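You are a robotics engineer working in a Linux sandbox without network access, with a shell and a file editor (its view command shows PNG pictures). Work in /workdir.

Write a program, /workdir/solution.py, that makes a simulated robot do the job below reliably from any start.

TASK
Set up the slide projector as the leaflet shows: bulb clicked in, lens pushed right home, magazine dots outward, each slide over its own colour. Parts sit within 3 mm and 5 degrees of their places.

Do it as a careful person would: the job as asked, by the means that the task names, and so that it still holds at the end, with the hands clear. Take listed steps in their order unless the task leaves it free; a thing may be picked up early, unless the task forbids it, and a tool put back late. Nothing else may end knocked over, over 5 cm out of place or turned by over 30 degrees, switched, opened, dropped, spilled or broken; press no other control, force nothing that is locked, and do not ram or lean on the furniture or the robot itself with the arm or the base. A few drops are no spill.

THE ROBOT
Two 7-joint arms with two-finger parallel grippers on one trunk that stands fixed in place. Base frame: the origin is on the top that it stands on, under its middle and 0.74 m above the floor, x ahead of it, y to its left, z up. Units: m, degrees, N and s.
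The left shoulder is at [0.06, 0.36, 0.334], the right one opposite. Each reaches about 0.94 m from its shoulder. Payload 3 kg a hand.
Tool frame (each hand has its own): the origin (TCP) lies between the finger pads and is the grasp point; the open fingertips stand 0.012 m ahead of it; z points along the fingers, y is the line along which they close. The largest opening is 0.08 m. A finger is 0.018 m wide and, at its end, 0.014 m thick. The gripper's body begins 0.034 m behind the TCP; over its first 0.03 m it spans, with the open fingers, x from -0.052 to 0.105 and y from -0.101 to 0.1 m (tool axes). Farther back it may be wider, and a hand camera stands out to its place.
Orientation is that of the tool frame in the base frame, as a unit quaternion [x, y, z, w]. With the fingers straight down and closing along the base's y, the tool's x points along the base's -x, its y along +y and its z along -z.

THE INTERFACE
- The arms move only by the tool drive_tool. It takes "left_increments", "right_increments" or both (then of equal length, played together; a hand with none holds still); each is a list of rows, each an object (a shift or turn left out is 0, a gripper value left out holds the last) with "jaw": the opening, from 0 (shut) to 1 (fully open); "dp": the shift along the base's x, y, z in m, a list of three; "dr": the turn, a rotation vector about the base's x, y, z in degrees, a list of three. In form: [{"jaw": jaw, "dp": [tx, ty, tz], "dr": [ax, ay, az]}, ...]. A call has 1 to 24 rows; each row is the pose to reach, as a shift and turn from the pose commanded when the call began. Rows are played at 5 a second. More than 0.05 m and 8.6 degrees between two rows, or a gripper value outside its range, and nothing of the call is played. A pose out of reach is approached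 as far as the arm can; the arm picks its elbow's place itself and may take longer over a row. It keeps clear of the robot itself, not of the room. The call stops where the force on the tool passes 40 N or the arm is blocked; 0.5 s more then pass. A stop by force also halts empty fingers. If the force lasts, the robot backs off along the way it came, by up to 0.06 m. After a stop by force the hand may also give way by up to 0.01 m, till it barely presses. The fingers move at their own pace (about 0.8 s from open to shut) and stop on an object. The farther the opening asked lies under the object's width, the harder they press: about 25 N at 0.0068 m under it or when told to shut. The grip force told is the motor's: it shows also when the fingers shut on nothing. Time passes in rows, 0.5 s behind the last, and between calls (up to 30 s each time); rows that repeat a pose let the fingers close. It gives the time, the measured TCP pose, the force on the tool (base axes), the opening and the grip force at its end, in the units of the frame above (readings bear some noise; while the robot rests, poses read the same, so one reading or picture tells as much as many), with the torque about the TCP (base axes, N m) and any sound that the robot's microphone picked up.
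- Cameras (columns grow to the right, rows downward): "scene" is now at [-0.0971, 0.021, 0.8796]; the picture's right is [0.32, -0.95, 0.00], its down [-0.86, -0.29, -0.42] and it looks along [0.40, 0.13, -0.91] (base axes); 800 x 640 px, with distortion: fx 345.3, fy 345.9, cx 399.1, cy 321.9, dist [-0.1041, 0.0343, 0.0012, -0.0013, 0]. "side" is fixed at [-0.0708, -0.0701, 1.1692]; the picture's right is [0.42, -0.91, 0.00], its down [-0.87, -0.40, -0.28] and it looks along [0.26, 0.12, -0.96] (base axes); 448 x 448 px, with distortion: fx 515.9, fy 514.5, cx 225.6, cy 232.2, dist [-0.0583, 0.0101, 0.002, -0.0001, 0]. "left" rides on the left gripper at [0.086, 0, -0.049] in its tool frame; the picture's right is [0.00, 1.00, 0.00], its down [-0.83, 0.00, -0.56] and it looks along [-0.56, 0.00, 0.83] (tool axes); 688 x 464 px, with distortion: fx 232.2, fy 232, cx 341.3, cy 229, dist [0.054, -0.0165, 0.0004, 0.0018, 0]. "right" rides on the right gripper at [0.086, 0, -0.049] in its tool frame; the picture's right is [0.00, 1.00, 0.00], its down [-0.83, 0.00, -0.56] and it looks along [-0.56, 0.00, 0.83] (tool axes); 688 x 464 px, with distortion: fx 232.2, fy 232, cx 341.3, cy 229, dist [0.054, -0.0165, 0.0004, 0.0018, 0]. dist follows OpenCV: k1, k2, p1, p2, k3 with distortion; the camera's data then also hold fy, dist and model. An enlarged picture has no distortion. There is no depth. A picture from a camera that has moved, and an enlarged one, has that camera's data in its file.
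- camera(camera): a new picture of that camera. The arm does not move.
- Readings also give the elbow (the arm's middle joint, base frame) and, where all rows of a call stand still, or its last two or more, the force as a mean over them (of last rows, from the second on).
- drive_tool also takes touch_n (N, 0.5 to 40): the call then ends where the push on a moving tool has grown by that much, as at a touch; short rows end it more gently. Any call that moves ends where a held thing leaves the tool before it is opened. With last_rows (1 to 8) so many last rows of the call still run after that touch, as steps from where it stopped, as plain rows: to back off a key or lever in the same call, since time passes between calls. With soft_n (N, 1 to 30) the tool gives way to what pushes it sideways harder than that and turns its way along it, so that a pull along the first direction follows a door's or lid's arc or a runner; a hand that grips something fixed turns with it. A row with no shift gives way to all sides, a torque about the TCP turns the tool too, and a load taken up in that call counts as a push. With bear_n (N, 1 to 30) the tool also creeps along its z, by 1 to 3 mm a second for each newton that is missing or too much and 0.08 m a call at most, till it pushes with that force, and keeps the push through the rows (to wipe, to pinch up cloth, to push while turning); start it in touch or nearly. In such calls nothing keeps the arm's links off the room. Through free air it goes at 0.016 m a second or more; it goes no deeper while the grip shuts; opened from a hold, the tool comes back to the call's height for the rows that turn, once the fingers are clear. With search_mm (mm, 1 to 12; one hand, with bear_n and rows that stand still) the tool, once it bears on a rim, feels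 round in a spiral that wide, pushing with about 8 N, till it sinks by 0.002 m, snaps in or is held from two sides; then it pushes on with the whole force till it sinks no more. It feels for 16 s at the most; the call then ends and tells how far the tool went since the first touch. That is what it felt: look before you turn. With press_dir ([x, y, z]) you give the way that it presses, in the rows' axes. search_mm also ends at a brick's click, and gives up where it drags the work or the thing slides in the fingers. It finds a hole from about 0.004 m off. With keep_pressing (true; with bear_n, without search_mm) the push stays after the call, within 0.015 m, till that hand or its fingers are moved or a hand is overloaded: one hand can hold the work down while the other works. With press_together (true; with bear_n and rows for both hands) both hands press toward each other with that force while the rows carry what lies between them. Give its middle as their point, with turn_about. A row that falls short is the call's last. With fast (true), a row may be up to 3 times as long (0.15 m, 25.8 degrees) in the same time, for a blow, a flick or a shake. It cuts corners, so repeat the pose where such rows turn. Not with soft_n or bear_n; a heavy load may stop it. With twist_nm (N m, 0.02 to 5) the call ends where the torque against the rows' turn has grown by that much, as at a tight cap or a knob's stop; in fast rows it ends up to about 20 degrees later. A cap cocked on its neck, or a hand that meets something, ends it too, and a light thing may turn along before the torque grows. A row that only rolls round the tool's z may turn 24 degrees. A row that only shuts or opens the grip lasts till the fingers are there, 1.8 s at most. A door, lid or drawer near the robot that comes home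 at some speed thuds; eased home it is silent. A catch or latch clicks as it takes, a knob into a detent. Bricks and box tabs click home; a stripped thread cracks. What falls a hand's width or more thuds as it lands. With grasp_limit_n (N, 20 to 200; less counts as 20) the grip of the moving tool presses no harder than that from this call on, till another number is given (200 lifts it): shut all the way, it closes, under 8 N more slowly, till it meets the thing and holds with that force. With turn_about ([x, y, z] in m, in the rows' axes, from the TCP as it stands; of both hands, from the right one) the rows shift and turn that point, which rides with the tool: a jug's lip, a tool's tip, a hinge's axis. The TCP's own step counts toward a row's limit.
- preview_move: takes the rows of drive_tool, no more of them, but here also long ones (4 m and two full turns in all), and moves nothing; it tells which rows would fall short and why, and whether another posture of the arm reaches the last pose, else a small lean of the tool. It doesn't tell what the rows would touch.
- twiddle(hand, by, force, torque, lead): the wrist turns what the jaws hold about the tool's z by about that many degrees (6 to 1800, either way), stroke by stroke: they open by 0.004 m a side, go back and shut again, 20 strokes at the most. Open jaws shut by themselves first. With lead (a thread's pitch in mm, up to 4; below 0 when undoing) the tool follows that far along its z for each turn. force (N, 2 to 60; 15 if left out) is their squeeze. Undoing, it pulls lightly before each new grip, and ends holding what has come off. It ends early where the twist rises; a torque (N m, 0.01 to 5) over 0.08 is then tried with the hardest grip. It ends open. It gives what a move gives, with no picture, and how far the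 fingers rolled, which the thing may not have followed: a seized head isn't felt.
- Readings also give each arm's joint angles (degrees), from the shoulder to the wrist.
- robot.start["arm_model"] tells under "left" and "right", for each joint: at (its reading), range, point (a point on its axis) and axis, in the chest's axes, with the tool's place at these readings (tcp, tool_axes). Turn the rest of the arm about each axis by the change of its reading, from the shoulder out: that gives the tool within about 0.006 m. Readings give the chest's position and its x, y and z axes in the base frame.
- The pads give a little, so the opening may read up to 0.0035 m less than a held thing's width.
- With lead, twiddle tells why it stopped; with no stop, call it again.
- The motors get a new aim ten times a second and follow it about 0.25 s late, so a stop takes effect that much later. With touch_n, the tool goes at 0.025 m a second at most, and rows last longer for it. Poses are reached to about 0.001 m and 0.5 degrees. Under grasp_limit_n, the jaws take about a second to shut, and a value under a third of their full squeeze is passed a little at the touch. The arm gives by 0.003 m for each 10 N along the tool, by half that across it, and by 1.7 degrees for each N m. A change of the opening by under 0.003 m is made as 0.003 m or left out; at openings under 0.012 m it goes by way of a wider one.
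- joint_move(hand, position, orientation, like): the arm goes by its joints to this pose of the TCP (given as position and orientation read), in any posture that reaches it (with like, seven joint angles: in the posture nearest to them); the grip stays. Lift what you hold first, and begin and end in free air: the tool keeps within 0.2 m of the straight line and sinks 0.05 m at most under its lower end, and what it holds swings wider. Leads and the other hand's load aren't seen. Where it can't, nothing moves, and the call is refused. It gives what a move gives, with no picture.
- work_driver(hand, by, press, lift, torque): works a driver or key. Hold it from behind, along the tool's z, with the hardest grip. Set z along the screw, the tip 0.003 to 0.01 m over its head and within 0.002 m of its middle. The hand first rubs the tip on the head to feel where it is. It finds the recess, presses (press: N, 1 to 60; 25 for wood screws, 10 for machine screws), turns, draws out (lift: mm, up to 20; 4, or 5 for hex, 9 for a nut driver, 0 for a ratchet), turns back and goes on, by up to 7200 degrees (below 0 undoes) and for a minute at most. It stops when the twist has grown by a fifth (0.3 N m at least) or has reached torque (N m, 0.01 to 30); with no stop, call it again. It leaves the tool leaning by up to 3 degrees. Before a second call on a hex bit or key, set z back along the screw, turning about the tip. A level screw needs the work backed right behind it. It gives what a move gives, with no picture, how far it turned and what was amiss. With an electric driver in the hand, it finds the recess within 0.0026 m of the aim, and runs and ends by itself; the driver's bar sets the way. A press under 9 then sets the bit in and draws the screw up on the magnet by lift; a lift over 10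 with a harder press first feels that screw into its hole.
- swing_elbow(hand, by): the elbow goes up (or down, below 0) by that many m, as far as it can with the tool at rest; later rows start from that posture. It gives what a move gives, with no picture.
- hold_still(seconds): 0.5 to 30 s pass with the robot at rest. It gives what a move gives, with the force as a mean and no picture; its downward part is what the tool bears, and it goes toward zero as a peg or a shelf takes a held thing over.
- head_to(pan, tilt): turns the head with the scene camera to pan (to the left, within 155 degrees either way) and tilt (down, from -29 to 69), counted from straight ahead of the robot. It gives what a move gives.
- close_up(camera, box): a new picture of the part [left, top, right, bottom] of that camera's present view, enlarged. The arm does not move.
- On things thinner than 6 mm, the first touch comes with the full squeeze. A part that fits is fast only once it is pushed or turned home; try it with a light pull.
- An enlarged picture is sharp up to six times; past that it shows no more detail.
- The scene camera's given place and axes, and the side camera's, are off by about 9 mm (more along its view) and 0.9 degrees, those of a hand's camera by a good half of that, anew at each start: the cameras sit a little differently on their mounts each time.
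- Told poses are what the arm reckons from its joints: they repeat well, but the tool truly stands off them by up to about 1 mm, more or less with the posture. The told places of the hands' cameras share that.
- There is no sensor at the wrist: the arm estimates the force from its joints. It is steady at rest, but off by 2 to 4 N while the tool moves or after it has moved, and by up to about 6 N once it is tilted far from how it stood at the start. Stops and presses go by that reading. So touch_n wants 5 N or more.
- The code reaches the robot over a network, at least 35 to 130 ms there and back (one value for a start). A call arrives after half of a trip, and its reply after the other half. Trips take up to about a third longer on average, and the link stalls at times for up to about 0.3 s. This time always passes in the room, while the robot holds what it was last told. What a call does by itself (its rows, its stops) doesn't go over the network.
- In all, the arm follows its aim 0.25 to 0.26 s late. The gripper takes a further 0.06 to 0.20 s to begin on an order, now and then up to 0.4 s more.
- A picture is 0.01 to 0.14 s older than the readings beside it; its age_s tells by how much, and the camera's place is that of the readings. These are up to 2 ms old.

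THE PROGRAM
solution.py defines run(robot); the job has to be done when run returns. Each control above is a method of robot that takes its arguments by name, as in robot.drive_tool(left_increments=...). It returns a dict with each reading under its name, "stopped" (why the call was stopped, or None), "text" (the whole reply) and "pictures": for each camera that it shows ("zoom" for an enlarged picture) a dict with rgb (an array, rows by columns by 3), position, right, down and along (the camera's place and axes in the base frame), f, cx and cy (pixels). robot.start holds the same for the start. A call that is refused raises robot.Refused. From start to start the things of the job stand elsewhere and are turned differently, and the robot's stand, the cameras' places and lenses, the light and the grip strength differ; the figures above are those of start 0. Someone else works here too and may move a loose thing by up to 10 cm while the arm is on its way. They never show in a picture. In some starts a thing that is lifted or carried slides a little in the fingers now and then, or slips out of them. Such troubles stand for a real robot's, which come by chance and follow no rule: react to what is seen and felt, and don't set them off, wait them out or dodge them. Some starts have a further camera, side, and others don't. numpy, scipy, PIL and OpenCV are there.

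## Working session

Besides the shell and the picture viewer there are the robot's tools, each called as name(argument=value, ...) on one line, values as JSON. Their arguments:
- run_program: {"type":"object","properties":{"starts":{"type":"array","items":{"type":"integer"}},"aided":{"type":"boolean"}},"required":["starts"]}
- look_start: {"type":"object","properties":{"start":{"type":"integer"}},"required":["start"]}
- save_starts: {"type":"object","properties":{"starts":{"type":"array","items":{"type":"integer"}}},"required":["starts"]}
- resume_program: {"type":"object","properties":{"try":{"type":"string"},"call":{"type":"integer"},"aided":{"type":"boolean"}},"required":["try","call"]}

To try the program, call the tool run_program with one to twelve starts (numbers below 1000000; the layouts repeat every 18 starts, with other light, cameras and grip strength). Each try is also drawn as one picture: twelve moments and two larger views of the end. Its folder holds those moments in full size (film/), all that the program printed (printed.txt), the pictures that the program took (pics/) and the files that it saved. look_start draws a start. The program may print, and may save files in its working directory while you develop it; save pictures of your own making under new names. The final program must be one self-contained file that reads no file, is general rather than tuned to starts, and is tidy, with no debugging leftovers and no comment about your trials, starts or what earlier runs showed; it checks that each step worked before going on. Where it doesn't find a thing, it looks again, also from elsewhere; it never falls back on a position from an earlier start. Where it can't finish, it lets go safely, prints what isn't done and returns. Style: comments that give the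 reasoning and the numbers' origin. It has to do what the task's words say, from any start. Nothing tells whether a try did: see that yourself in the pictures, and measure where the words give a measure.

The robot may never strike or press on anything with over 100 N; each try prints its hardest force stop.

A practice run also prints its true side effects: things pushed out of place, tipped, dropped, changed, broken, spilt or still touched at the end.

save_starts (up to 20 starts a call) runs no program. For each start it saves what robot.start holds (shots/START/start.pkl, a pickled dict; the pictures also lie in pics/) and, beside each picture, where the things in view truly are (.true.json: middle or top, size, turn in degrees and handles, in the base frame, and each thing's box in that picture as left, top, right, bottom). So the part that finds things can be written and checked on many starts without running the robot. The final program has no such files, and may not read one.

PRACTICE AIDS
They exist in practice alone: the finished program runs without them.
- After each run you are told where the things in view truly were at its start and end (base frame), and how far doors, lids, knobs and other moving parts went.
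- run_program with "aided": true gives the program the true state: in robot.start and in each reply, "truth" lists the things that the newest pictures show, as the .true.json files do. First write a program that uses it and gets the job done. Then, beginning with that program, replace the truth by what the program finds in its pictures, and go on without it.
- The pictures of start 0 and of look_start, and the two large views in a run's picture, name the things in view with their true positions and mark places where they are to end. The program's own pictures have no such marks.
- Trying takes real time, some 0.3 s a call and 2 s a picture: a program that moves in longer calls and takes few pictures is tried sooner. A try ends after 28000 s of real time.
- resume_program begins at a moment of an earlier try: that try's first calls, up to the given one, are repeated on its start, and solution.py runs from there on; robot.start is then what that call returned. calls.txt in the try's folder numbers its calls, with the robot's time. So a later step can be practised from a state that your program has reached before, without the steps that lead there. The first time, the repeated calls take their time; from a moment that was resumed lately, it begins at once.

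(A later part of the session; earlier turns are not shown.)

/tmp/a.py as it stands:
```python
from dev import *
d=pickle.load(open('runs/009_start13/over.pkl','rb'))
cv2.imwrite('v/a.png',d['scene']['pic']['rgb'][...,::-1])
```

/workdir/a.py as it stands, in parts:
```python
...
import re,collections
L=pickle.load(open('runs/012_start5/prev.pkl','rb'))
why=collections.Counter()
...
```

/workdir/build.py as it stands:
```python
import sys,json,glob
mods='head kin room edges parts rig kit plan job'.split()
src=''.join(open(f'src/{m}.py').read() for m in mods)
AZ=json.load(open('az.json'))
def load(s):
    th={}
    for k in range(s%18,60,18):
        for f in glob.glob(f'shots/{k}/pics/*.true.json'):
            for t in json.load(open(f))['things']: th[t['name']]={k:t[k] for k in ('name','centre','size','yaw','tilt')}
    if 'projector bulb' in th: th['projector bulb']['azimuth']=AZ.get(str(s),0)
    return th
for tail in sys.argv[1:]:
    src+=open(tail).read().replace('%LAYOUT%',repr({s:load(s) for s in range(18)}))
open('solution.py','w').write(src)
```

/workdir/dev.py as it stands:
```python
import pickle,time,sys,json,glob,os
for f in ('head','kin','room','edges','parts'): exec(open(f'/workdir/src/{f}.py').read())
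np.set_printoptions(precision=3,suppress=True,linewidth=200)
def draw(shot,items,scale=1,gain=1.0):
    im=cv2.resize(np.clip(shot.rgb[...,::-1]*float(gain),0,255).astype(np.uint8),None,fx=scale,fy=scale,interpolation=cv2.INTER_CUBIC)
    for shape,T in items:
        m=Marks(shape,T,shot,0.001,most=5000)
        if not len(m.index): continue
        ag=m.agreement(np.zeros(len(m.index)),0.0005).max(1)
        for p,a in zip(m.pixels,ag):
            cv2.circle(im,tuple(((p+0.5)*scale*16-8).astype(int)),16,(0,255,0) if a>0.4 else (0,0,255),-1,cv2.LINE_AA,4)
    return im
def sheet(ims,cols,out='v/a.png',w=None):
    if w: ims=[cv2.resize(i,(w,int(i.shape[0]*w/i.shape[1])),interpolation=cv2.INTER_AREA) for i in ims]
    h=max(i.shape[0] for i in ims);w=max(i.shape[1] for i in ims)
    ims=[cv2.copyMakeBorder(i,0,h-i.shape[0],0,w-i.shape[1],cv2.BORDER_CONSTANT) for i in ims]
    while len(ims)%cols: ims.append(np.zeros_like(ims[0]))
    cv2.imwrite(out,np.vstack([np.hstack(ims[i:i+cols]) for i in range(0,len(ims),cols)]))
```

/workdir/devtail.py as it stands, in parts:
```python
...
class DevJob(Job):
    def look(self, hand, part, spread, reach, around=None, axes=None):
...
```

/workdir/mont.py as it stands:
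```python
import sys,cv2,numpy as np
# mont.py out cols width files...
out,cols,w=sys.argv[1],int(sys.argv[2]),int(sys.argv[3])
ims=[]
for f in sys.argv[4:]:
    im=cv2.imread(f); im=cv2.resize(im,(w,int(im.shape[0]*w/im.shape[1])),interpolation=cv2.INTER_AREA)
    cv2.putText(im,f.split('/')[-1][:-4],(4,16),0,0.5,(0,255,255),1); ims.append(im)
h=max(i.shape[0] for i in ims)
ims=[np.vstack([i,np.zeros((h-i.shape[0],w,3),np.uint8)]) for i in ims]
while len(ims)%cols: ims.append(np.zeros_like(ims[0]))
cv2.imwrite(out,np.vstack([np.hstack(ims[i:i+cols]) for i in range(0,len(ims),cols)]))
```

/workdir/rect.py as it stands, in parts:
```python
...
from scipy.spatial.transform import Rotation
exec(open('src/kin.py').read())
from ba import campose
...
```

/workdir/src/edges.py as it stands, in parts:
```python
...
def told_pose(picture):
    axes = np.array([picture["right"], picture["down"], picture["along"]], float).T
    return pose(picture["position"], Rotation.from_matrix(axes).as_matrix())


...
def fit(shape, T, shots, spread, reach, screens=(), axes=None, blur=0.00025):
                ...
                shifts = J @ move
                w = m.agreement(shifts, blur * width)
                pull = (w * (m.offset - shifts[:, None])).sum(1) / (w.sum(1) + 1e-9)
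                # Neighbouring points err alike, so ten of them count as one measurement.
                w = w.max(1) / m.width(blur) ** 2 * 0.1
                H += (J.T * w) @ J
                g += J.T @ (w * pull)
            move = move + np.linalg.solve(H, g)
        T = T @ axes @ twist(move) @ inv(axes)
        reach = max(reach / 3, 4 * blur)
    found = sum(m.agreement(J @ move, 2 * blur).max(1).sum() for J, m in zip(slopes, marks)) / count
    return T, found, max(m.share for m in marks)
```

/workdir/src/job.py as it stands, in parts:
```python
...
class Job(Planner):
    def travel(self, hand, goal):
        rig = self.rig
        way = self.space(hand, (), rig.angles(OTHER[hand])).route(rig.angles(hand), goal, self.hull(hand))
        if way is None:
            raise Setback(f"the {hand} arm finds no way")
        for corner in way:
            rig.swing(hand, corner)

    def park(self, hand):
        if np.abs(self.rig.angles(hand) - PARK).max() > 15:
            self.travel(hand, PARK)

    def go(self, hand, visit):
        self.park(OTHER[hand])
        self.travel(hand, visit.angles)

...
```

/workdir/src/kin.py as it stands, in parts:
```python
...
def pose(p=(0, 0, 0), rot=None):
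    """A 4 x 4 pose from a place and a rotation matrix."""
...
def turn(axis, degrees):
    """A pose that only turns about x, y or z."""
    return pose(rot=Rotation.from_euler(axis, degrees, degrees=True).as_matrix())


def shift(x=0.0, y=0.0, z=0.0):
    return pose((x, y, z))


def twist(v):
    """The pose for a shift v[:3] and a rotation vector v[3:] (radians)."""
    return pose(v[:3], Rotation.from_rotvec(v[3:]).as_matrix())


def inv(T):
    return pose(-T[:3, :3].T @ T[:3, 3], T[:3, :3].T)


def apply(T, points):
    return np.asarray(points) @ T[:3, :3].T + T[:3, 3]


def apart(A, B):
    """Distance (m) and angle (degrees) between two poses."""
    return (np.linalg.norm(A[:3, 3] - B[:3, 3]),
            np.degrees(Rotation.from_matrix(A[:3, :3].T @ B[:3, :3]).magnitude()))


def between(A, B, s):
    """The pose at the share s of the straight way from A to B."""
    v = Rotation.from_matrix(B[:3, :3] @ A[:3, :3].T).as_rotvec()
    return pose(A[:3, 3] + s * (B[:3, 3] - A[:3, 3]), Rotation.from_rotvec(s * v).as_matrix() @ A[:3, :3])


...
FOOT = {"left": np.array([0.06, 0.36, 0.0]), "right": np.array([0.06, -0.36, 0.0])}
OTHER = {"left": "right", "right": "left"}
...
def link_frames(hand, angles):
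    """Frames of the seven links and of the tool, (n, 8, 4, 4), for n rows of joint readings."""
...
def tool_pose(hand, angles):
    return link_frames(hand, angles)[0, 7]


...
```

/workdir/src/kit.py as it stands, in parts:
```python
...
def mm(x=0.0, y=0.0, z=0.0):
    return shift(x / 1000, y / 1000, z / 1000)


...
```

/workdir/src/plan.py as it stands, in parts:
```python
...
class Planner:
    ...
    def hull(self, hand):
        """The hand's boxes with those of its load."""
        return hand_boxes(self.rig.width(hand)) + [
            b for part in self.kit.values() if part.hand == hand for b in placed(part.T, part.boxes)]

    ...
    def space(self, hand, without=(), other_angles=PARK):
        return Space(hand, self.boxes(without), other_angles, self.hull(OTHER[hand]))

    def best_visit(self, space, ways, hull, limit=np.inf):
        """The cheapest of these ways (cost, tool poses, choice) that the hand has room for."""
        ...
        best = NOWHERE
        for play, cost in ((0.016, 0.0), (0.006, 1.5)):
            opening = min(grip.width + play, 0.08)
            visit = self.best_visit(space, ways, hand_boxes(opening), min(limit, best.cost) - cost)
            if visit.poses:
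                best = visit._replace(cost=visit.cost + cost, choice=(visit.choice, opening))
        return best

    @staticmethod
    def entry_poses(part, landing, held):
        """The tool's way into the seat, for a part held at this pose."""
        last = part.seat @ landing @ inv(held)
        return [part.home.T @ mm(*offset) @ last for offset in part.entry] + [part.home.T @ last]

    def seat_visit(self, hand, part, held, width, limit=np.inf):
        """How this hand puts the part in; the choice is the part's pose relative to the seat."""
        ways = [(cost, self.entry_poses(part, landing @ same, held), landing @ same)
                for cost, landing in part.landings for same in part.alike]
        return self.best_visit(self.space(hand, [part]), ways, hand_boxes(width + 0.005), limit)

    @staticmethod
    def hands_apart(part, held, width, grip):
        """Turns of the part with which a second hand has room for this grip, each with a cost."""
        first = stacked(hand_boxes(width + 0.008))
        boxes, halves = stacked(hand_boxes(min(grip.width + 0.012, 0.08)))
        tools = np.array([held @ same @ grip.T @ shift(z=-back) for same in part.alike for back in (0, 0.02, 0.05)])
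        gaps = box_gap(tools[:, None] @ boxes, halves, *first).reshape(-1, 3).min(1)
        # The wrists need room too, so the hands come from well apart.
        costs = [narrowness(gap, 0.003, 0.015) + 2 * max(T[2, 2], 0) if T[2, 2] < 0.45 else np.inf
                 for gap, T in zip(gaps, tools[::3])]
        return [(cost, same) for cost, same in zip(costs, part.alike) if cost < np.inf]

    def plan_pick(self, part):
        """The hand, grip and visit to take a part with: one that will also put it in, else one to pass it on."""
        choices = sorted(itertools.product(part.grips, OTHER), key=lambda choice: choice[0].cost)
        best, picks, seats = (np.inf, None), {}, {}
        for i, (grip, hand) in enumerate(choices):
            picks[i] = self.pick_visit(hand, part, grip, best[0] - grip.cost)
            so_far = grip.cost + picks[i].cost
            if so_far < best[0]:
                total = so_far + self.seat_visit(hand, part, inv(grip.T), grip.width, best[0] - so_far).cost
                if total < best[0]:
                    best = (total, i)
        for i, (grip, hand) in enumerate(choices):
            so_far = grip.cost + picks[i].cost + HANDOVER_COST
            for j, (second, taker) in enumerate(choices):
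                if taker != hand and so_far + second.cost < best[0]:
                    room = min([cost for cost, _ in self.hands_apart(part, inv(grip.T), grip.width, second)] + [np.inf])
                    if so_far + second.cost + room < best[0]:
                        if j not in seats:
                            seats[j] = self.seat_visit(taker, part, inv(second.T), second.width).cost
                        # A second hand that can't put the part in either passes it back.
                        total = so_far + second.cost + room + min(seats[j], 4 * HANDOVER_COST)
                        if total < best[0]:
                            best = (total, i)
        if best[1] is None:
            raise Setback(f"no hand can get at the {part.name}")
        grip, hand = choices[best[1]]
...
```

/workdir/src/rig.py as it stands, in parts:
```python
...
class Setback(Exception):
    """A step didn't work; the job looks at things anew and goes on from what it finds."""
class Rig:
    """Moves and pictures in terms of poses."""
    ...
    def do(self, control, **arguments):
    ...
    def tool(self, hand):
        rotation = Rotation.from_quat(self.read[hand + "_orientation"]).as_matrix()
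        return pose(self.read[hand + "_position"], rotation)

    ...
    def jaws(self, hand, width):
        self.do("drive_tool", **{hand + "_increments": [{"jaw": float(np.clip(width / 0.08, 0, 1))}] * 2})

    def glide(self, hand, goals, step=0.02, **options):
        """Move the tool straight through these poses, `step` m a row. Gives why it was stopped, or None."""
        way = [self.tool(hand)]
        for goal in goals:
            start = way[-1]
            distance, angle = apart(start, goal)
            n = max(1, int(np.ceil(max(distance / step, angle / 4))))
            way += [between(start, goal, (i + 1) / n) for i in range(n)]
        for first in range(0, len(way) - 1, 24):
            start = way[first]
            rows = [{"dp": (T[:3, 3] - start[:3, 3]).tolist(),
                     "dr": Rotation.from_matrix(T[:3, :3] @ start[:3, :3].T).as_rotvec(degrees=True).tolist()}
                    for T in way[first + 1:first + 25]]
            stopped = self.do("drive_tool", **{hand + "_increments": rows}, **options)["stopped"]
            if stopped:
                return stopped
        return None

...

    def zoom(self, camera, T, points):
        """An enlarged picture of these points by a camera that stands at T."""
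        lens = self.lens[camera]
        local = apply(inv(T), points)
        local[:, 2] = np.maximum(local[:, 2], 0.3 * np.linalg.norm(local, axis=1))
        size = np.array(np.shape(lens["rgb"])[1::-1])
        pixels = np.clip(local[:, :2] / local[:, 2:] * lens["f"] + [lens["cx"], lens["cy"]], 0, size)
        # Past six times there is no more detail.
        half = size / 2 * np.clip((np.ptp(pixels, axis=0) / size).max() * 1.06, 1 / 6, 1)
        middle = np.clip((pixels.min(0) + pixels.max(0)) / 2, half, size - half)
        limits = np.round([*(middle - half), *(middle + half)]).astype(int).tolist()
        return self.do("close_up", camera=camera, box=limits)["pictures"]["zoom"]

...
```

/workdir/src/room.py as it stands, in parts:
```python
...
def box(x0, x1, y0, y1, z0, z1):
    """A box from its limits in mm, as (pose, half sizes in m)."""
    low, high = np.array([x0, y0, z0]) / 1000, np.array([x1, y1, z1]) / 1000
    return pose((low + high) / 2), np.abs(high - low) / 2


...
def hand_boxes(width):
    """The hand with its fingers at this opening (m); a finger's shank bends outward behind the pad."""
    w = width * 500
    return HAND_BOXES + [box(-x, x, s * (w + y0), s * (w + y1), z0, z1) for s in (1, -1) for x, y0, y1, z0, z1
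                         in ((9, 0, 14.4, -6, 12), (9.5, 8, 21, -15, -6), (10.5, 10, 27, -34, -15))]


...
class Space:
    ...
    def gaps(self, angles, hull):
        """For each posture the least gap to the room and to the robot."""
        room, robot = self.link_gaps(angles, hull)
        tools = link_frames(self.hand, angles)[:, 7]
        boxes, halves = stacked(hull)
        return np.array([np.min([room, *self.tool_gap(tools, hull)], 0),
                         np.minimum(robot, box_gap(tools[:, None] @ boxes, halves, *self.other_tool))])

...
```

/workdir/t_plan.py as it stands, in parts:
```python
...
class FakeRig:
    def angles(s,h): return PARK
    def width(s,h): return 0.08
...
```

```bash
cd /workdir && cat > x6.py <<'E'
import re
def run(robot):
    rig = Rig(robot); job = DevJob(rig)
    job.unseen = [box(420,800,-500,500,0,268), box(50,650,-700,700,0,120)]
    rng = np.random.default_rng(1); out = []
    def swing(hand, goal):
        start = rig.angles(hand)
        n = max(1, int(np.ceil(np.abs(goal - start).max() / 60)))
        for i in range(n):
            like = start + (goal - start) * (i + 1) / n
            T = tool_pose(hand, like); q0 = rig.angles(hand)
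            try:
                rig.do("joint_move", hand=hand, position=T[:3, 3].tolist(), like=like.tolist(), orientation=Rotation.from_matrix(T[:3, :3]).as_quat().tolist())
                print('   ok', (rig.angles(hand) - like).round())
            except Setback as e:
                print('   REF', q0.round(), like.round(), tool_pose(hand, q0)[:3, 3], T[:3, 3], job.space(hand).gaps(like[None], job.hull(hand)).ravel(), str(e)[23:])
                S = rig.tool(hand)
                rows = [{"dp": (T[:3, 3] - S[:3, 3]).tolist(), "dr": Rotation.from_matrix(T[:3, :3] @ S[:3, :3].T).as_rotvec(degrees=True).tolist()}]
                print('      ', robot.preview_move(**{hand + '_increments': rows}).get(hand + ' hand would fall short'))
                raise
    rig.swing = swing
    def preview(hand, poses, tag):
        S = rig.tool(hand)
        rows = [{"dp": (T[:3, 3] - S[:3, 3]).tolist(), "dr": Rotation.from_matrix(T[:3, :3] @ S[:3, :3].T).as_rotvec(degrees=True).tolist()} for T in poses]
        try: r = robot.preview_move(**{hand + '_increments': rows})
        except robot.Refused as e: print('refused', e); return
        out.append(dict(tag=tag, hand=hand, poses=poses, text=r.get(hand + ' hand would fall short'), q=rig.angles(hand), other=rig.angles(OTHER[hand]), w=rig.width(hand), wo=rig.width(OTHER[hand])))
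    for hand, centre, tag, azs in (('left', FOOT['left'], 'own', (-100, 90)),):
        job.park(OTHER[hand])
        for k in range(12):
            az = rng.uniform(*azs); d = np.array([np.cos(np.radians(az)), np.sin(np.radians(az)), 0])
            R0 = turn('z', rng.uniform(0, 360)) @ turn('x', 180)
            S = pose(centre + d * (0.27 if k % 2 else 0.33) + [0, 0, 0.2]) @ R0
            v = job.best_visit(job.space(hand), [(0, [S], None)], hand_boxes(.08))
            if not v.poses: continue
            print(k, 'goal', v.angles.round(), '%.1f' % v.cost)
            try: job.go(hand, v)
            except Setback as e: continue
            for j in range(7):
                z = rng.choice([0.015, 0.05, 0.1])
                R = turn('z', rng.uniform(-25, 25)) @ R0 @ turn('y', rng.choice([0, 0, 20, -20, 40, -40]))
                preview(hand, [pose(centre + d * r + [0, 0, z]) @ R for r in np.arange(0.33, 0.03, -0.01)[:24]], tag)
    pickle.dump(out, open('prev.pkl', 'wb'))
E
python3 build.py devtail.py x6.py
```

```text
(no output)
```

run_program(starts=[5], aided=true)

```text
start 5: the program ran to its end; ended at 32 s after 43 calls; force stops 0; side effects: none; picture: runs/013_start5/film.png
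truly, at the start (base frame, m): slide projector middle [0.253, -0.03, 0.059], turned 4.0 degrees; condenser lens middle [0.205, 0.253, 0.03], turned -115.0 degrees; heat filter middle [0.186, 0.213, 0.03], turned -115.0 degrees; lamp house cover middle [0.393, 0.203, 0.048], turned -77.0 degrees; projection lens middle [0.518, -0.281, 0.023], turned 64.0 degrees; slide magazine middle [0.409, -0.422, 0.014], turned -63.0 degrees; red slide middle [0.268, -0.293, 0.029], turned -93.0 degrees; white slide middle [0.272, -0.186, 0.029], turned -93.0 degrees; blue slide middle [0.266, -0.329, 0.029], turned -93.0 degrees; yellow slide middle [0.271, -0.222, 0.029], turned -93.0 degrees; green slide middle [0.269, -0.257, 0.029], turned -93.0 degrees; projector bulb middle [0.39, 0.379, 0.014], turned 172.0 degrees; leaflet middle [0.627, 0.027, 0.133], turned -95.0 degrees; lens cradle middle [0.425, -0.225, 0.008], turned -90.0 degrees
truly, at the end (base frame, m): slide projector middle [0.253, -0.03, 0.059], turned 4.0 degrees; condenser lens middle [0.205, 0.253, 0.03], turned -115.0 degrees; heat filter middle [0.186, 0.213, 0.03], turned -115.0 degrees; lamp house cover middle [0.393, 0.203, 0.048], turned -77.0 degrees; projection lens middle [0.518, -0.281, 0.023], turned 64.0 degrees; slide magazine middle [0.409, -0.422, 0.014], turned -63.0 degrees; red slide middle [0.268, -0.293, 0.029], turned -93.0 degrees; white slide middle [0.272, -0.186, 0.029], turned -93.0 degrees; blue slide middle [0.266, -0.329, 0.029], turned -93.0 degrees; yellow slide middle [0.271, -0.222, 0.029], turned -93.0 degrees; green slide middle [0.269, -0.257, 0.029], turned -93.0 degrees; projector bulb middle [0.39, 0.379, 0.014], turned 172.0 degrees; lamp block middle [0.26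, 0.345, 0.01], turned -90.0 degrees; glass rack middle [0.195, 0.233, 0.01], turned -115.0 degrees
   ok [ 1. -0. -1.  0. -1.  0.  0.]
   ok [-1.  2.  1.  0.  2. -0. -1.]
1 goal [132. -88. -71. 170. -71.  91. -76.] 8.6
   ok [-3.  1.  2.  0.  2. -1. -2.]
   REF [ 69. -35. -30. 137. -35.  75. -29.] [132. -88. -71. 170. -71.  91. -76.] [0.43  0.178 0.409] [0.141 0.102 0.2  ] [0.042 0.049]  it found no way there; nothing moved
       None
2 goal [ 25. -27.  18. 167.  13.  40.   4.] 2.4
   ok [ 0.  0. -0.  0. -0. -0.  0.]
   ok [ 0.  0. -0. -0. -0.  0.  0.]
3 goal [ 11. -75. -67. 171. -65.  79. -76.] 5.5
   ok [ 0. -0. -0.  0. -0. -0.  0.]
   ok [-1.  0.  1. -0.  1. -0. -1.]
   ok [-0.  0.  0.  0.  0. -1. -0.]
   ok [-1.  2.  1.  0.  1. -2. -1.]
8 goal [-32. -29. -32. 166. -23.  41. -40.] 2.5
   ok [-0.  0.  0.  0.  0. -0. -0.]
9 goal [107. -86. -71. 170. -70.  90. -80.] 7.9
   ok [-0. -0.  0.  0.  0. -0. -0.]
   ok [ 0. -0. -0. -0. -0.  0.  1.]
   ok [-3.  2.  1.  0.  2. -2. -2.]
   ok [-4.  3.  1.  1.  2. -3. -3.]
   REF [113. -80. -40. 152. -41. 101. -82.] [107. -86. -71. 170. -70.  90. -80.] [0.241 0.159 0.38 ] [0.241 0.16  0.2  ] [0.06  0.045]  it found no way there; nothing moved
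       None
11 goal [ -0. -86. -70. 170. -70.  89. -88.] 6.7
   ok [-2.  2.  1.  0.  1. -2. -2.]
   ok [-0.  0. -0. -0.  0. -0.  0.]
   REF [  3. -87. -58. 166. -58.  94. -88.] [ -0. -86. -70. 170. -70.  89. -88.] [0.2   0.591 0.26 ] [0.2   0.591 0.2  ] [0.06  0.038]  it found no way there; nothing moved
       None
```

```bash
cd /workdir && export OMP_NUM_THREADS=1; grep -v "   ok" runs/013_start5/printed.txt | cut -c1-330 | head -40; sed -i 's/012_start5/013_start5/' a.py; python3 a.py | cut -c1-500 | awk 'NR==1 || NR%2==0'
```

```text
1 goal [132. -88. -71. 170. -71.  91. -76.] 8.6
   REF [ 69. -35. -30. 137. -35.  75. -29.] [132. -88. -71. 170. -71.  91. -76.] [0.43  0.178 0.409] [0.141 0.102 0.2  ] [0.042 0.049]  it found no way there; nothing moved
       None
2 goal [ 25. -27.  18. 167.  13.  40.   4.] 2.4
3 goal [ 11. -75. -67. 171. -65.  79. -76.] 5.5
8 goal [-32. -29. -32. 166. -23.  41. -40.] 2.5
9 goal [107. -86. -71. 170. -70.  90. -80.] 7.9
   REF [113. -80. -40. 152. -41. 101. -82.] [107. -86. -71. 170. -70.  90. -80.] [0.241 0.159 0.38 ] [0.241 0.16  0.2  ] [0.06  0.045]  it found no way there; nothing moved
       None
11 goal [ -0. -86. -70. 170. -70.  89. -88.] 6.7
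   REF [  3. -87. -58. 166. -58.  94. -88.] [ -0. -86. -70. 170. -70.  89. -88.] [0.2   0.591 0.26 ] [0.2   0.591 0.2  ] [0.06  0.038]  it found no way there; nothing moved
       None
Counter({('own', "the arm would meet the robot's body"): 15, ('own', 'joint 4 at its end (1 is at the shoulder)'): 6})
own  [ 76. 110.  33.  68. 136.  50.] links 38 z 0.015 lean 40
own  [ 68. 105.  33.  62. 125.  43.] links 7 z 0.100 lean 40
own  [109. 156. 200. 200. 137. 135.] links 60 z 0.050 lean 20
own  [ 69.  99. 200. 137. 114.  77.] links 33 z 0.015 lean 20
own  [105. 124. 200. 200. 147. 103.] links 27 z 0.050 lean 20
own  [110. 166. 200. 200. 144. 145.] links 58 z 0.050 lean 20
own  [29. 73. 19. 34. 31. 44.] links -47 z 0.015 lean 0
own  [22. 83. 30. 46.  3. 68.] links -80 z 0.015 lean 40
```

```bash
cd /workdir && export OMP_NUM_THREADS=1; grep -n -B4 -A2 " 174.0 s" runs/010_start5/calls.txt; python3 - <<'E'
s=open('src/edges.py').read()
s=s.replace("        T = T @ axes @ twist(move) @ inv(axes)\n","        T = squared(T @ axes @ twist(move) @ inv(axes))\n")
s=s.replace("    axes = np.array([picture[\"right\"], picture[\"down\"], picture[\"along\"]], float).T\n    return pose(picture[\"position\"], Rotation.from_matrix(axes).as_matrix())",
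"    return squared(pose(picture[\"position\"], np.array([picture[\"right\"], picture[\"down\"], picture[\"along\"]]).T))")
open('src/edges.py','w').write(s)
s=open('src/kin.py').read()
s=s.replace('''def apply(T, points):''','''def squared(T):
    """The pose with its axes set at true right angles again; rounding errors would grow otherwise."""
    return pose(T[:3, 3], Rotation.from_matrix(T[:3, :3]).as_matrix())


def apply(T, points):''')
open('src/kin.py','w').write(s)
E
cat >> devtail.py <<'E'
import re
_do = Rig.do
SKIP = re.compile(r'^(left_|right_|chest|head pan|time:|stops so far|(left|right) joints allow)')
def do(self, control, **a):
    r = _do(self, control, **a)
    if control not in ('close_up', 'preview_move'):
        for l in r.get('text', '').split('\n'):
            if l and not SKIP.match(l):
                print('      >', control, '%.1f' % r.get('time', 0), l.replace('the force on the tool changed by as much as was asked', 'TOUCH').replace("; the commanded pose now lies on the row's line, as far along as the tool got", '')[:200])
    return r
Rig.do = do
def resumed(robot, start):
    """A rig for a resumed try: lens data from the saved start."""
    robot.start['pictures'] = {k: dict(v, rgb=np.zeros(v['shape'], np.uint8)) for k, v in start['lens'].items()}
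    rig = Rig(robot); rig.mount = {k: np.array(v) for k, v in start['mount'].items()}; rig.rested = False
    return rig
E
cat > a.py <<'E'
from dev import *
d=pickle.load(open('shots/5/start.pkl','rb'))
lens={k:dict({a:(b.tolist() if hasattr(b,'tolist') else b) for a,b in v.items() if a!='rgb'},shape=v['rgb'].shape) for k,v in d['pictures'].items()}
f=pickle.load(open('runs/010_start5/f022_projector.pkl','rb'))
l=pickle.load(open('runs/010_start5/f021_lens.pkl','rb'))
r=pickle.load(open('runs/010_start5/f032_red_slide.pkl','rb'))
open('st5.py','w').write('ST=%r\nPT=np.array(%r)\nHELD=np.array(%r)\n'%(dict(lens=lens,mount={'right':squared(inv(l['axes'])@l['pose']).tolist(),'left':squared(inv(r['axes'])@r['pose']).tolist()}),squared(f['T']).tolist(),squared(inv(l['axes'])@l['T']).tolist()))
E
python3 a.py; cat > x6.py <<'E'
def run(robot):
    rig = resumed(robot, ST); job = DevJob(rig); K = job.kit
    K['projector'].T = PT; K['cover'].T = PT @ K['cover'].seat
    K['lens'].T, K['lens'].hand = HELD, 'right'
    job.unseen = [box(420,800,-500,500,0,268), box(100,300,150,400,0,60)]
    rig.jaws('left', 0)
    ways = [(abs(lean) / 20, [T @ shift(z=-0.06), T], None) for x in (-90, -45) for a in range(0, 360, 30) for lean in (0, 15, -15, 30, -30)
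            for T in [PT @ mm(x, -60, 50) @ turn('x', 180 + lean) @ turn('z', a) @ shift(z=-0.014)]]
    sp = job.space('left', (), rig.angles('right'))
    v = job.best_visit(sp, ways, hand_boxes(0))
    print(v.cost, v.angles, inv(PT) @ v.poses[-1])
    job.travel('left', v.angles)
    rig.glide('left', [v.poses[-1] @ shift(z=-0.003)])
    rig.do('drive_tool', left_increments=[{}] * 8, bear_n=20, keep_pressing=True)
    print(rig.read['left_force'], (inv(PT) @ rig.tool('left'))[:3, 3])
    way = -PT[:3, 0]
    def at(): print('   lens', (inv(PT) @ rig.tool('right') @ HELD)[:3, 3] * 1000, rig.read['right_force'], rig.read['left_force'])
    at()
    for n in (12, 16, 20, 25, 30, 35):
        rig.glide('right', [shift(*way * 0.012) @ rig.tool('right')], 0.001, touch_n=n); at()
    rig.do('drive_tool', right_increments=[{'dp': (-way * 0.002).tolist()}] * 4); at()
    rig.do('drive_tool', right_increments=[{'dp': (-way * 0.002).tolist()}] * 4); at()
    rig.jaws('right', 0.06)
    rig.glide('right', [rig.tool('right') @ shift(z=-0.06)])
    rig.glide('left', [v.poses[0]])
    K['lens'].T, K['lens'].hand = PT @ K['lens'].seat @ turn('z', 0), None
    job.look('right', K['lens'], [0.002] * 3 + [1] * 3, 0.004)
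E
python3 build.py devtail.py st5.py x6.py
```

```text
122-122 164.8 s close_up
123-123 165.2 s close_up
124-124 166.4 s drive_tool
125-125 170.6 s drive_tool
126:126 174.0 s drive_tool
127-127 177.4 s drive_tool
128-128 179.0 s drive_tool
```

resume_program(try="runs/010_start5", call=125, aided=true)

```text
start 5: the program crashed; ended at 173 s after 1 calls; force stops 0; side effects: projector lens is still touched; picture: runs/014_start5/film.png
truly, at the start (base frame, m): slide projector middle [0.253, -0.03, 0.059], turned 4.0 degrees; condenser lens middle [0.205, 0.253, 0.03], turned -115.0 degrees; heat filter middle [0.186, 0.213, 0.03], turned -115.0 degrees; lamp house cover middle [0.393, 0.203, 0.048], turned -77.0 degrees; projection lens middle [0.518, -0.281, 0.023], turned 64.0 degrees; slide magazine middle [0.409, -0.422, 0.014], turned -63.0 degrees; red slide middle [0.268, -0.293, 0.029], turned -93.0 degrees; white slide middle [0.272, -0.186, 0.029], turned -93.0 degrees; blue slide middle [0.266, -0.329, 0.029], turned -93.0 degrees; yellow slide middle [0.271, -0.222, 0.029], turned -93.0 degrees; green slide middle [0.269, -0.257, 0.029], turned -93.0 degrees; projector bulb middle [0.39, 0.379, 0.014], turned 172.0 degrees; leaflet middle [0.627, 0.027, 0.133], turned -95.0 degrees; lens cradle middle [0.425, -0.225, 0.008], turned -90.0 degrees
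truly, at the end (base frame, m): slide projector middle [0.253, -0.03, 0.059], turned 4.0 degrees; condenser lens middle [0.205, 0.253, 0.03], turned -115.0 degrees; heat filter middle [0.186, 0.213, 0.03], turned -115.0 degrees; lamp house cover middle [0.196, 0.008, 0.098], turned 4.0 degrees; projection lens middle [0.324, 0.017, 0.083], turned 4.0 degrees; slide magazine middle [0.409, -0.422, 0.014], turned -63.0 degrees; red slide middle [0.268, -0.293, 0.029], turned -93.0 degrees; white slide middle [0.272, -0.186, 0.029], turned -93.0 degrees; blue slide middle [0.266, -0.329, 0.029], turned -93.0 degrees; yellow slide middle [0.271, -0.222, 0.029], turned -93.0 degrees; green slide middle [0.269, -0.257, 0.029], turned -93.0 degrees; lens cradle middle [0.425, -0.225, 0.008], turned -90.0 degrees; glass rack middle [0.195, 0.233, 0.01], turned -115.0 degrees; leaflet middle [0.627, 0.027, 0.133], turned -95.0 degrees; slide rack middle [0.269, -0.257, 0.009], turned -93.0 degrees; lamp block middle [0.26, 0.345, 0.01], turned -90.0 degrees
Traceback (most recent call last):
  File "solution.py", line 1319, in run
    print(v.cost, v.angles, inv(PT) @ v.poses[-1])
                                      ~~~~~~~^^^^
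TypeError: 'NoneType' object is not subscriptable
```

```bash
cd /workdir && export OMP_NUM_THREADS=1; python3 - <<'E'
s=open('x6.py').read()
s=s.replace("""    ways = [(abs(lean) / 20, [T @ shift(z=-0.06), T], None) for x in (-90, -45) for a in range(0, 360, 30) for lean in (0, 15, -15, 30, -30)
            for T in [PT @ mm(x, -60, 50) @ turn('x', 180 + lean) @ turn('z', a) @ shift(z=-0.014)]]""",
"""    print(rig.angles('right'))
    ways = [(abs(lean) / 20, [T @ shift(z=-0.06), T], None) for b in range(0, 360, 45) for a in range(0, 360, 45) for lean in (0, 20, 40)
            for T in [PT @ mm(-100, 42, 128) @ turn('z', b) @ turn('x', 180 + lean) @ turn('z', a) @ shift(z=-0.016 - lean * 0.0003)] if lean or not b]""")
s=s.replace("bear_n=20, keep_pressing=True","bear_n=20, keep_pressing=True, press_dir=[0, 0, -1]").replace("[{}] * 8, bear","[{}] * 12, bear").replace("[v.poses[-1] @ shift(z=-0.003)]","[v.poses[-1]]")
open('x6.py','w').write(s)
E
python3 build.py devtail.py st5.py x6.py
```

```text
(no output)
```

resume_program(try="runs/010_start5", call=125, aided=true)

```text
start 5: the program crashed; ended at 179 s after 4 calls; force stops 0; side effects: projector lens is still touched; picture: runs/015_start5/film.png
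truly, at the start (base frame, m): slide projector middle [0.253, -0.03, 0.059], turned 4.0 degrees; condenser lens middle [0.205, 0.253, 0.03], turned -115.0 degrees; heat filter middle [0.186, 0.213, 0.03], turned -115.0 degrees; lamp house cover middle [0.393, 0.203, 0.048], turned -77.0 degrees; projection lens middle [0.518, -0.281, 0.023], turned 64.0 degrees; slide magazine middle [0.409, -0.422, 0.014], turned -63.0 degrees; red slide middle [0.268, -0.293, 0.029], turned -93.0 degrees; white slide middle [0.272, -0.186, 0.029], turned -93.0 degrees; blue slide middle [0.266, -0.329, 0.029], turned -93.0 degrees; yellow slide middle [0.271, -0.222, 0.029], turned -93.0 degrees; green slide middle [0.269, -0.257, 0.029], turned -93.0 degrees; projector bulb middle [0.39, 0.379, 0.014], turned 172.0 degrees; leaflet middle [0.627, 0.027, 0.133], turned -95.0 degrees; lens cradle middle [0.425, -0.225, 0.008], turned -90.0 degrees
truly, at the end (base frame, m): slide projector middle [0.253, -0.03, 0.059], turned 4.0 degrees; condenser lens middle [0.205, 0.253, 0.03], turned -115.0 degrees; heat filter middle [0.186, 0.213, 0.03], turned -115.0 degrees; lamp house cover middle [0.196, 0.008, 0.098], turned 4.0 degrees; projection lens middle [0.324, 0.017, 0.083], turned 4.0 degrees; slide magazine middle [0.409, -0.422, 0.014], turned -63.0 degrees; red slide middle [0.268, -0.293, 0.029], turned -93.0 degrees; white slide middle [0.272, -0.186, 0.029], turned -93.0 degrees; blue slide middle [0.266, -0.329, 0.029], turned -93.0 degrees; yellow slide middle [0.271, -0.222, 0.029], turned -93.0 degrees; green slide middle [0.269, -0.257, 0.029], turned -93.0 degrees; lens cradle middle [0.425, -0.225, 0.008], turned -90.0 degrees; glass rack middle [0.195, 0.233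, 0.01], turned -115.0 degrees; leaflet middle [0.627, 0.027, 0.133], turned -95.0 degrees; slide rack middle [0.269, -0.257, 0.009], turned -93.0 degrees; lamp block middle [0.26, 0.345, 0.01], turned -90.0 degrees
[ 30.7  18.4  19.3 135.3   6.9  37.7  39.7]
4.460559391884777 [ 15.917 -25.263  70.127 148.013  10.539  55.248 -56.679] [[ 0.664  0.707  0.242 -0.105]
 [ 0.664 -0.707  0.242  0.037]
 [ 0.342  0.    -0.94   0.149]
 [ 0.     0.     0.     1.   ]]
Traceback (most recent call last):
  File "solution.py", line 835, in do
    reply = getattr(self.robot, control)(**arguments)
Refused: it found no way there; nothing moved

During handling of the above exception, another exception occurred:

Traceback (most recent call last):
  File "solution.py", line 1321, in run
    job.travel('left', v.angles)
    ~~~~~~~~~~^^^^^^^^^^^^^^^^^^
  File "solution.py", line 1151, in travel
    rig.swing(hand, corner)
    ~~~~~~~~~^^^^^^^^^^^^^^
  File "solution.py", line 885, in swing
    stopped = self.do("joint_move", hand=hand, position=T[:3, 3].tolist(), like=like.tolist(),
              ~~~~~~~^^^^^^^^^^^^^^^^^^^^^^^^^^^^^^^^^^^^^^^^^^^^^^^^^^^^^^^^^^^^^^^^^^^^^^^^^
  File "solution.py", line 1294, in do
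    r = _do(self, control, **a)
  File "solution.py", line 837, in do
    raise Setback(f"{control} was refused: {refusal}")
<run_path>.Setback: joint_move was refused: it found no way there; nothing moved
```

```bash
cd /workdir && export OMP_NUM_THREADS=1; python3 - <<'E'
s=open('src/rig.py').read()
a=s.index("    def glide("); b=s.index("    def zoom(")
s=s[:a]+'''    @staticmethod
    def rows(start, poses):
        return [{"dp": (T[:3, 3] - start[:3, 3]).tolist(),
                 "dr": Rotation.from_matrix(T[:3, :3] @ start[:3, :3].T).as_rotvec(degrees=True).tolist()} for T in poses]

    def can_reach(self, hand, poses):
        """Whether the arm's own control would take the tool through these poses."""
        reply = self.robot.preview_move(**{hand + "_increments": self.rows(self.tool(hand), poses)})
        return not reply.get(hand + " hand would fall short")

    def glide(self, hand, goals, step=0.02, **options):
        """Move the tool straight through these poses, `step` m a row. Gives why it didn't get there, or None."""
        way = [self.tool(hand)]
        for goal in goals:
            start = way[-1]
            distance, angle = apart(start, goal)
            n = max(1, int(np.ceil(max(distance / step, angle / 4))))
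            way += [between(start, goal, (i + 1) / n) for i in range(n)]
        for first in range(0, len(way) - 1, 24):
            reply = self.do("drive_tool", **{hand + "_increments": self.rows(way[first], way[first + 1:first + 25])}, **options)
            trouble = reply["stopped"] or next((reply[key] for key in reply if "out of reach" in key), None)
            if trouble:
                return trouble
        return None

    def swing(self, hand, goal):
        """Go to a posture by the joints, in steps short enough to leave the arm no other way."""
        start = self.angles(hand)
        n = max(1, int(np.ceil(np.abs(goal - start).max() / 60)))
        for i in range(n):
            line = start + (goal - start) * np.linspace(i, i + 1, 13)[1:, None] / n
            poses = link_frames(hand, line)[:, 7]
            try:
                trouble = self.do("joint_move", hand=hand, position=poses[-1, :3, 3].tolist(), like=line[-1].tolist(),
                                  orientation=Rotation.from_matrix(poses[-1, :3, :3]).as_quat().tolist())["stopped"]
            except Setback:
                # Close to the robot itself, rows still go where a move by the joints is refused.
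                trouble = self.glide(hand, poses)
            if trouble:
                raise Setback(f"the {hand} arm didn't get there: {trouble}")

'''+s[b:]
open('src/rig.py','w').write(s)
s=open('devtail.py').read()
s=s.replace("    r = _do(self, control, **a)\n","""    try: r = _do(self, control, **a)
    except Setback as e:
        print('      > REFUSED', control, e, self.angles(a['hand']).round() if 'hand' in a else '', np.round(a.get('like', 0))); raise
    if control == 'joint_move' and np.abs(self.angles(a['hand']) - a['like']).max() > 8: print('      > unlike', (self.angles(a['hand']) - a['like']).round())
""")
open('devtail.py','w').write(s)
s=open('x6.py').read()
s=s.replace("    rig.glide('left', [v.poses[-1]])","    print(rig.angles('left'), job.space('left', (), rig.angles('right')).gaps(rig.angles('left')[None], hand_boxes(0)))\n    rig.glide('left', [v.poses[-1]])")
open('x6.py','w').write(s)
E
python3 build.py devtail.py st5.py x6.py
```

```text
(no output)
```

resume_program(try="runs/010_start5", call=125, aided=true)

```text
start 5: the program ran to its end; ended at 215 s after 22 calls; force stops 1, the hardest at 40 N; side effects: none; picture: runs/016_start5/film.png
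truly, at the start (base frame, m): slide projector middle [0.253, -0.03, 0.059], turned 4.0 degrees; condenser lens middle [0.205, 0.253, 0.03], turned -115.0 degrees; heat filter middle [0.186, 0.213, 0.03], turned -115.0 degrees; lamp house cover middle [0.393, 0.203, 0.048], turned -77.0 degrees; projection lens middle [0.518, -0.281, 0.023], turned 64.0 degrees; slide magazine middle [0.409, -0.422, 0.014], turned -63.0 degrees; red slide middle [0.268, -0.293, 0.029], turned -93.0 degrees; white slide middle [0.272, -0.186, 0.029], turned -93.0 degrees; blue slide middle [0.266, -0.329, 0.029], turned -93.0 degrees; yellow slide middle [0.271, -0.222, 0.029], turned -93.0 degrees; green slide middle [0.269, -0.257, 0.029], turned -93.0 degrees; projector bulb middle [0.39, 0.379, 0.014], turned 172.0 degrees; leaflet middle [0.627, 0.027, 0.133], turned -95.0 degrees; lens cradle middle [0.425, -0.225, 0.008], turned -90.0 degrees
truly, at the end (base frame, m): slide projector middle [0.245, -0.03, 0.059], turned 5.0 degrees; condenser lens middle [0.205, 0.253, 0.03], turned -115.0 degrees; heat filter middle [0.186, 0.213, 0.03], turned -115.0 degrees; lamp house cover middle [0.187, 0.006, 0.098], turned 5.0 degrees; projection lens middle [0.325, 0.018, 0.083], turned 4.0 degrees; slide magazine middle [0.409, -0.422, 0.014], turned -63.0 degrees; red slide middle [0.268, -0.293, 0.029], turned -93.0 degrees; white slide middle [0.272, -0.186, 0.029], turned -93.0 degrees; blue slide middle [0.266, -0.329, 0.029], turned -93.0 degrees; yellow slide middle [0.271, -0.222, 0.029], turned -93.0 degrees; green slide middle [0.269, -0.257, 0.029], turned -93.0 degrees; leaflet middle [0.627, 0.027, 0.133], turned -95.0 degrees; lens cradle middle [0.425, -0.225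, 0.008], turned -90.0 degrees; glass rack middle [0.195, 0.233, 0.01], turned -115.0 degrees; slide rack middle [0.269, -0.257, 0.009], turned -93.0 degrees; lamp block middle [0.26, 0.345, 0.01], turned -90.0 degrees
[ 30.7  18.4  19.3 135.3   6.9  37.7  39.7]
4.460559391884777 [ 15.917 -25.263  70.127 148.013  10.539  55.248 -56.679] [[ 0.664  0.707  0.242 -0.105]
 [ 0.664 -0.707  0.242  0.037]
 [ 0.342  0.    -0.94   0.149]
 [ 0.     0.     0.     1.   ]]
      > REFUSED joint_move joint_move was refused: it found no way there; nothing moved [  64.  -71.   17.  157.  -11.   73. -106.] [ 23. -31.  60. 144.  12.  65. -61.]
      > REFUSED joint_move joint_move was refused: it found no way there; nothing moved [ 41. -21.  43. 145.  -1.  64. -50.] [ 16. -25.  70. 148.  11.  55. -57.]
[ 42.  -12.3  43.1 148.1  -7.6  54.9 -42.4] [[0.03 ]
 [0.024]]
[-0.5, 7.9, 22.7] [-0.106  0.036  0.142]
   lens [74.404 41.707 84.228] [0.7, 0.4, 1.1] [-0.5, 7.9, 22.7]
      > drive_tool 193.2 stopped in row 7 (right hand): TOUCH
   lens [74.31  41.655 84.382] [1.1, 1.3, -1.3] [-0.4, 6.6, 19.0]
      > drive_tool 195.4 stopped in row 8 (right hand): TOUCH
   lens [74.222 41.734 84.337] [1.2, 1.0, -2.1] [-0.5, 6.6, 19.0]
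      > drive_tool 198.1 stopped in row 10 (right hand): TOUCH
   lens [74.047 41.4   84.268] [1.4, 1.8, -2.3] [-0.6, 6.6, 19.0]
      > drive_tool 201.2 stopped in row 13 (right hand): TOUCH
   lens [72.699 42.385 84.452] [0.4, 4.7, -2.5] [-4.2, 5.6, 21.1]
   lens [72.046 42.539 85.679] [28.3, 7.1, -6.0] [-6.4, 5.8, 21.3]
      > drive_tool 206.7 stopped in row 9 (left hand): the force on the tool passed its limit at 40 N (the readings are from after the stop); the commanded pose is now the measured one
   lens [67.948 43.329 85.559] [-0.3, 1.9, -2.7] [0.7, -0.6, -1.4]
   lens [70.341 43.157 85.862] [0.2, 2.1, -2.6] [0.1, 0.0, -1.1]
   lens [72.536 43.    85.865] [-0.4, 2.0, -3.0] [0.1, -0.1, -1.3]
    f001_lens found 0.59 share 0.49 moved [ 2.2  1.  -1.2] [-0.1  0.8 -0. ] vs truth [ 0.4 -0.3 -0.2]
```

```bash
cd /workdir && python3 mont.py v/a.png 2 688 s2/42_leaf.png s2/43_leaf.png s2/44_leaf.png s2/45_leaf.png s1/10_barrel.png runs/016_start5/f001_lens.jpg
```

```text
(no output)
```

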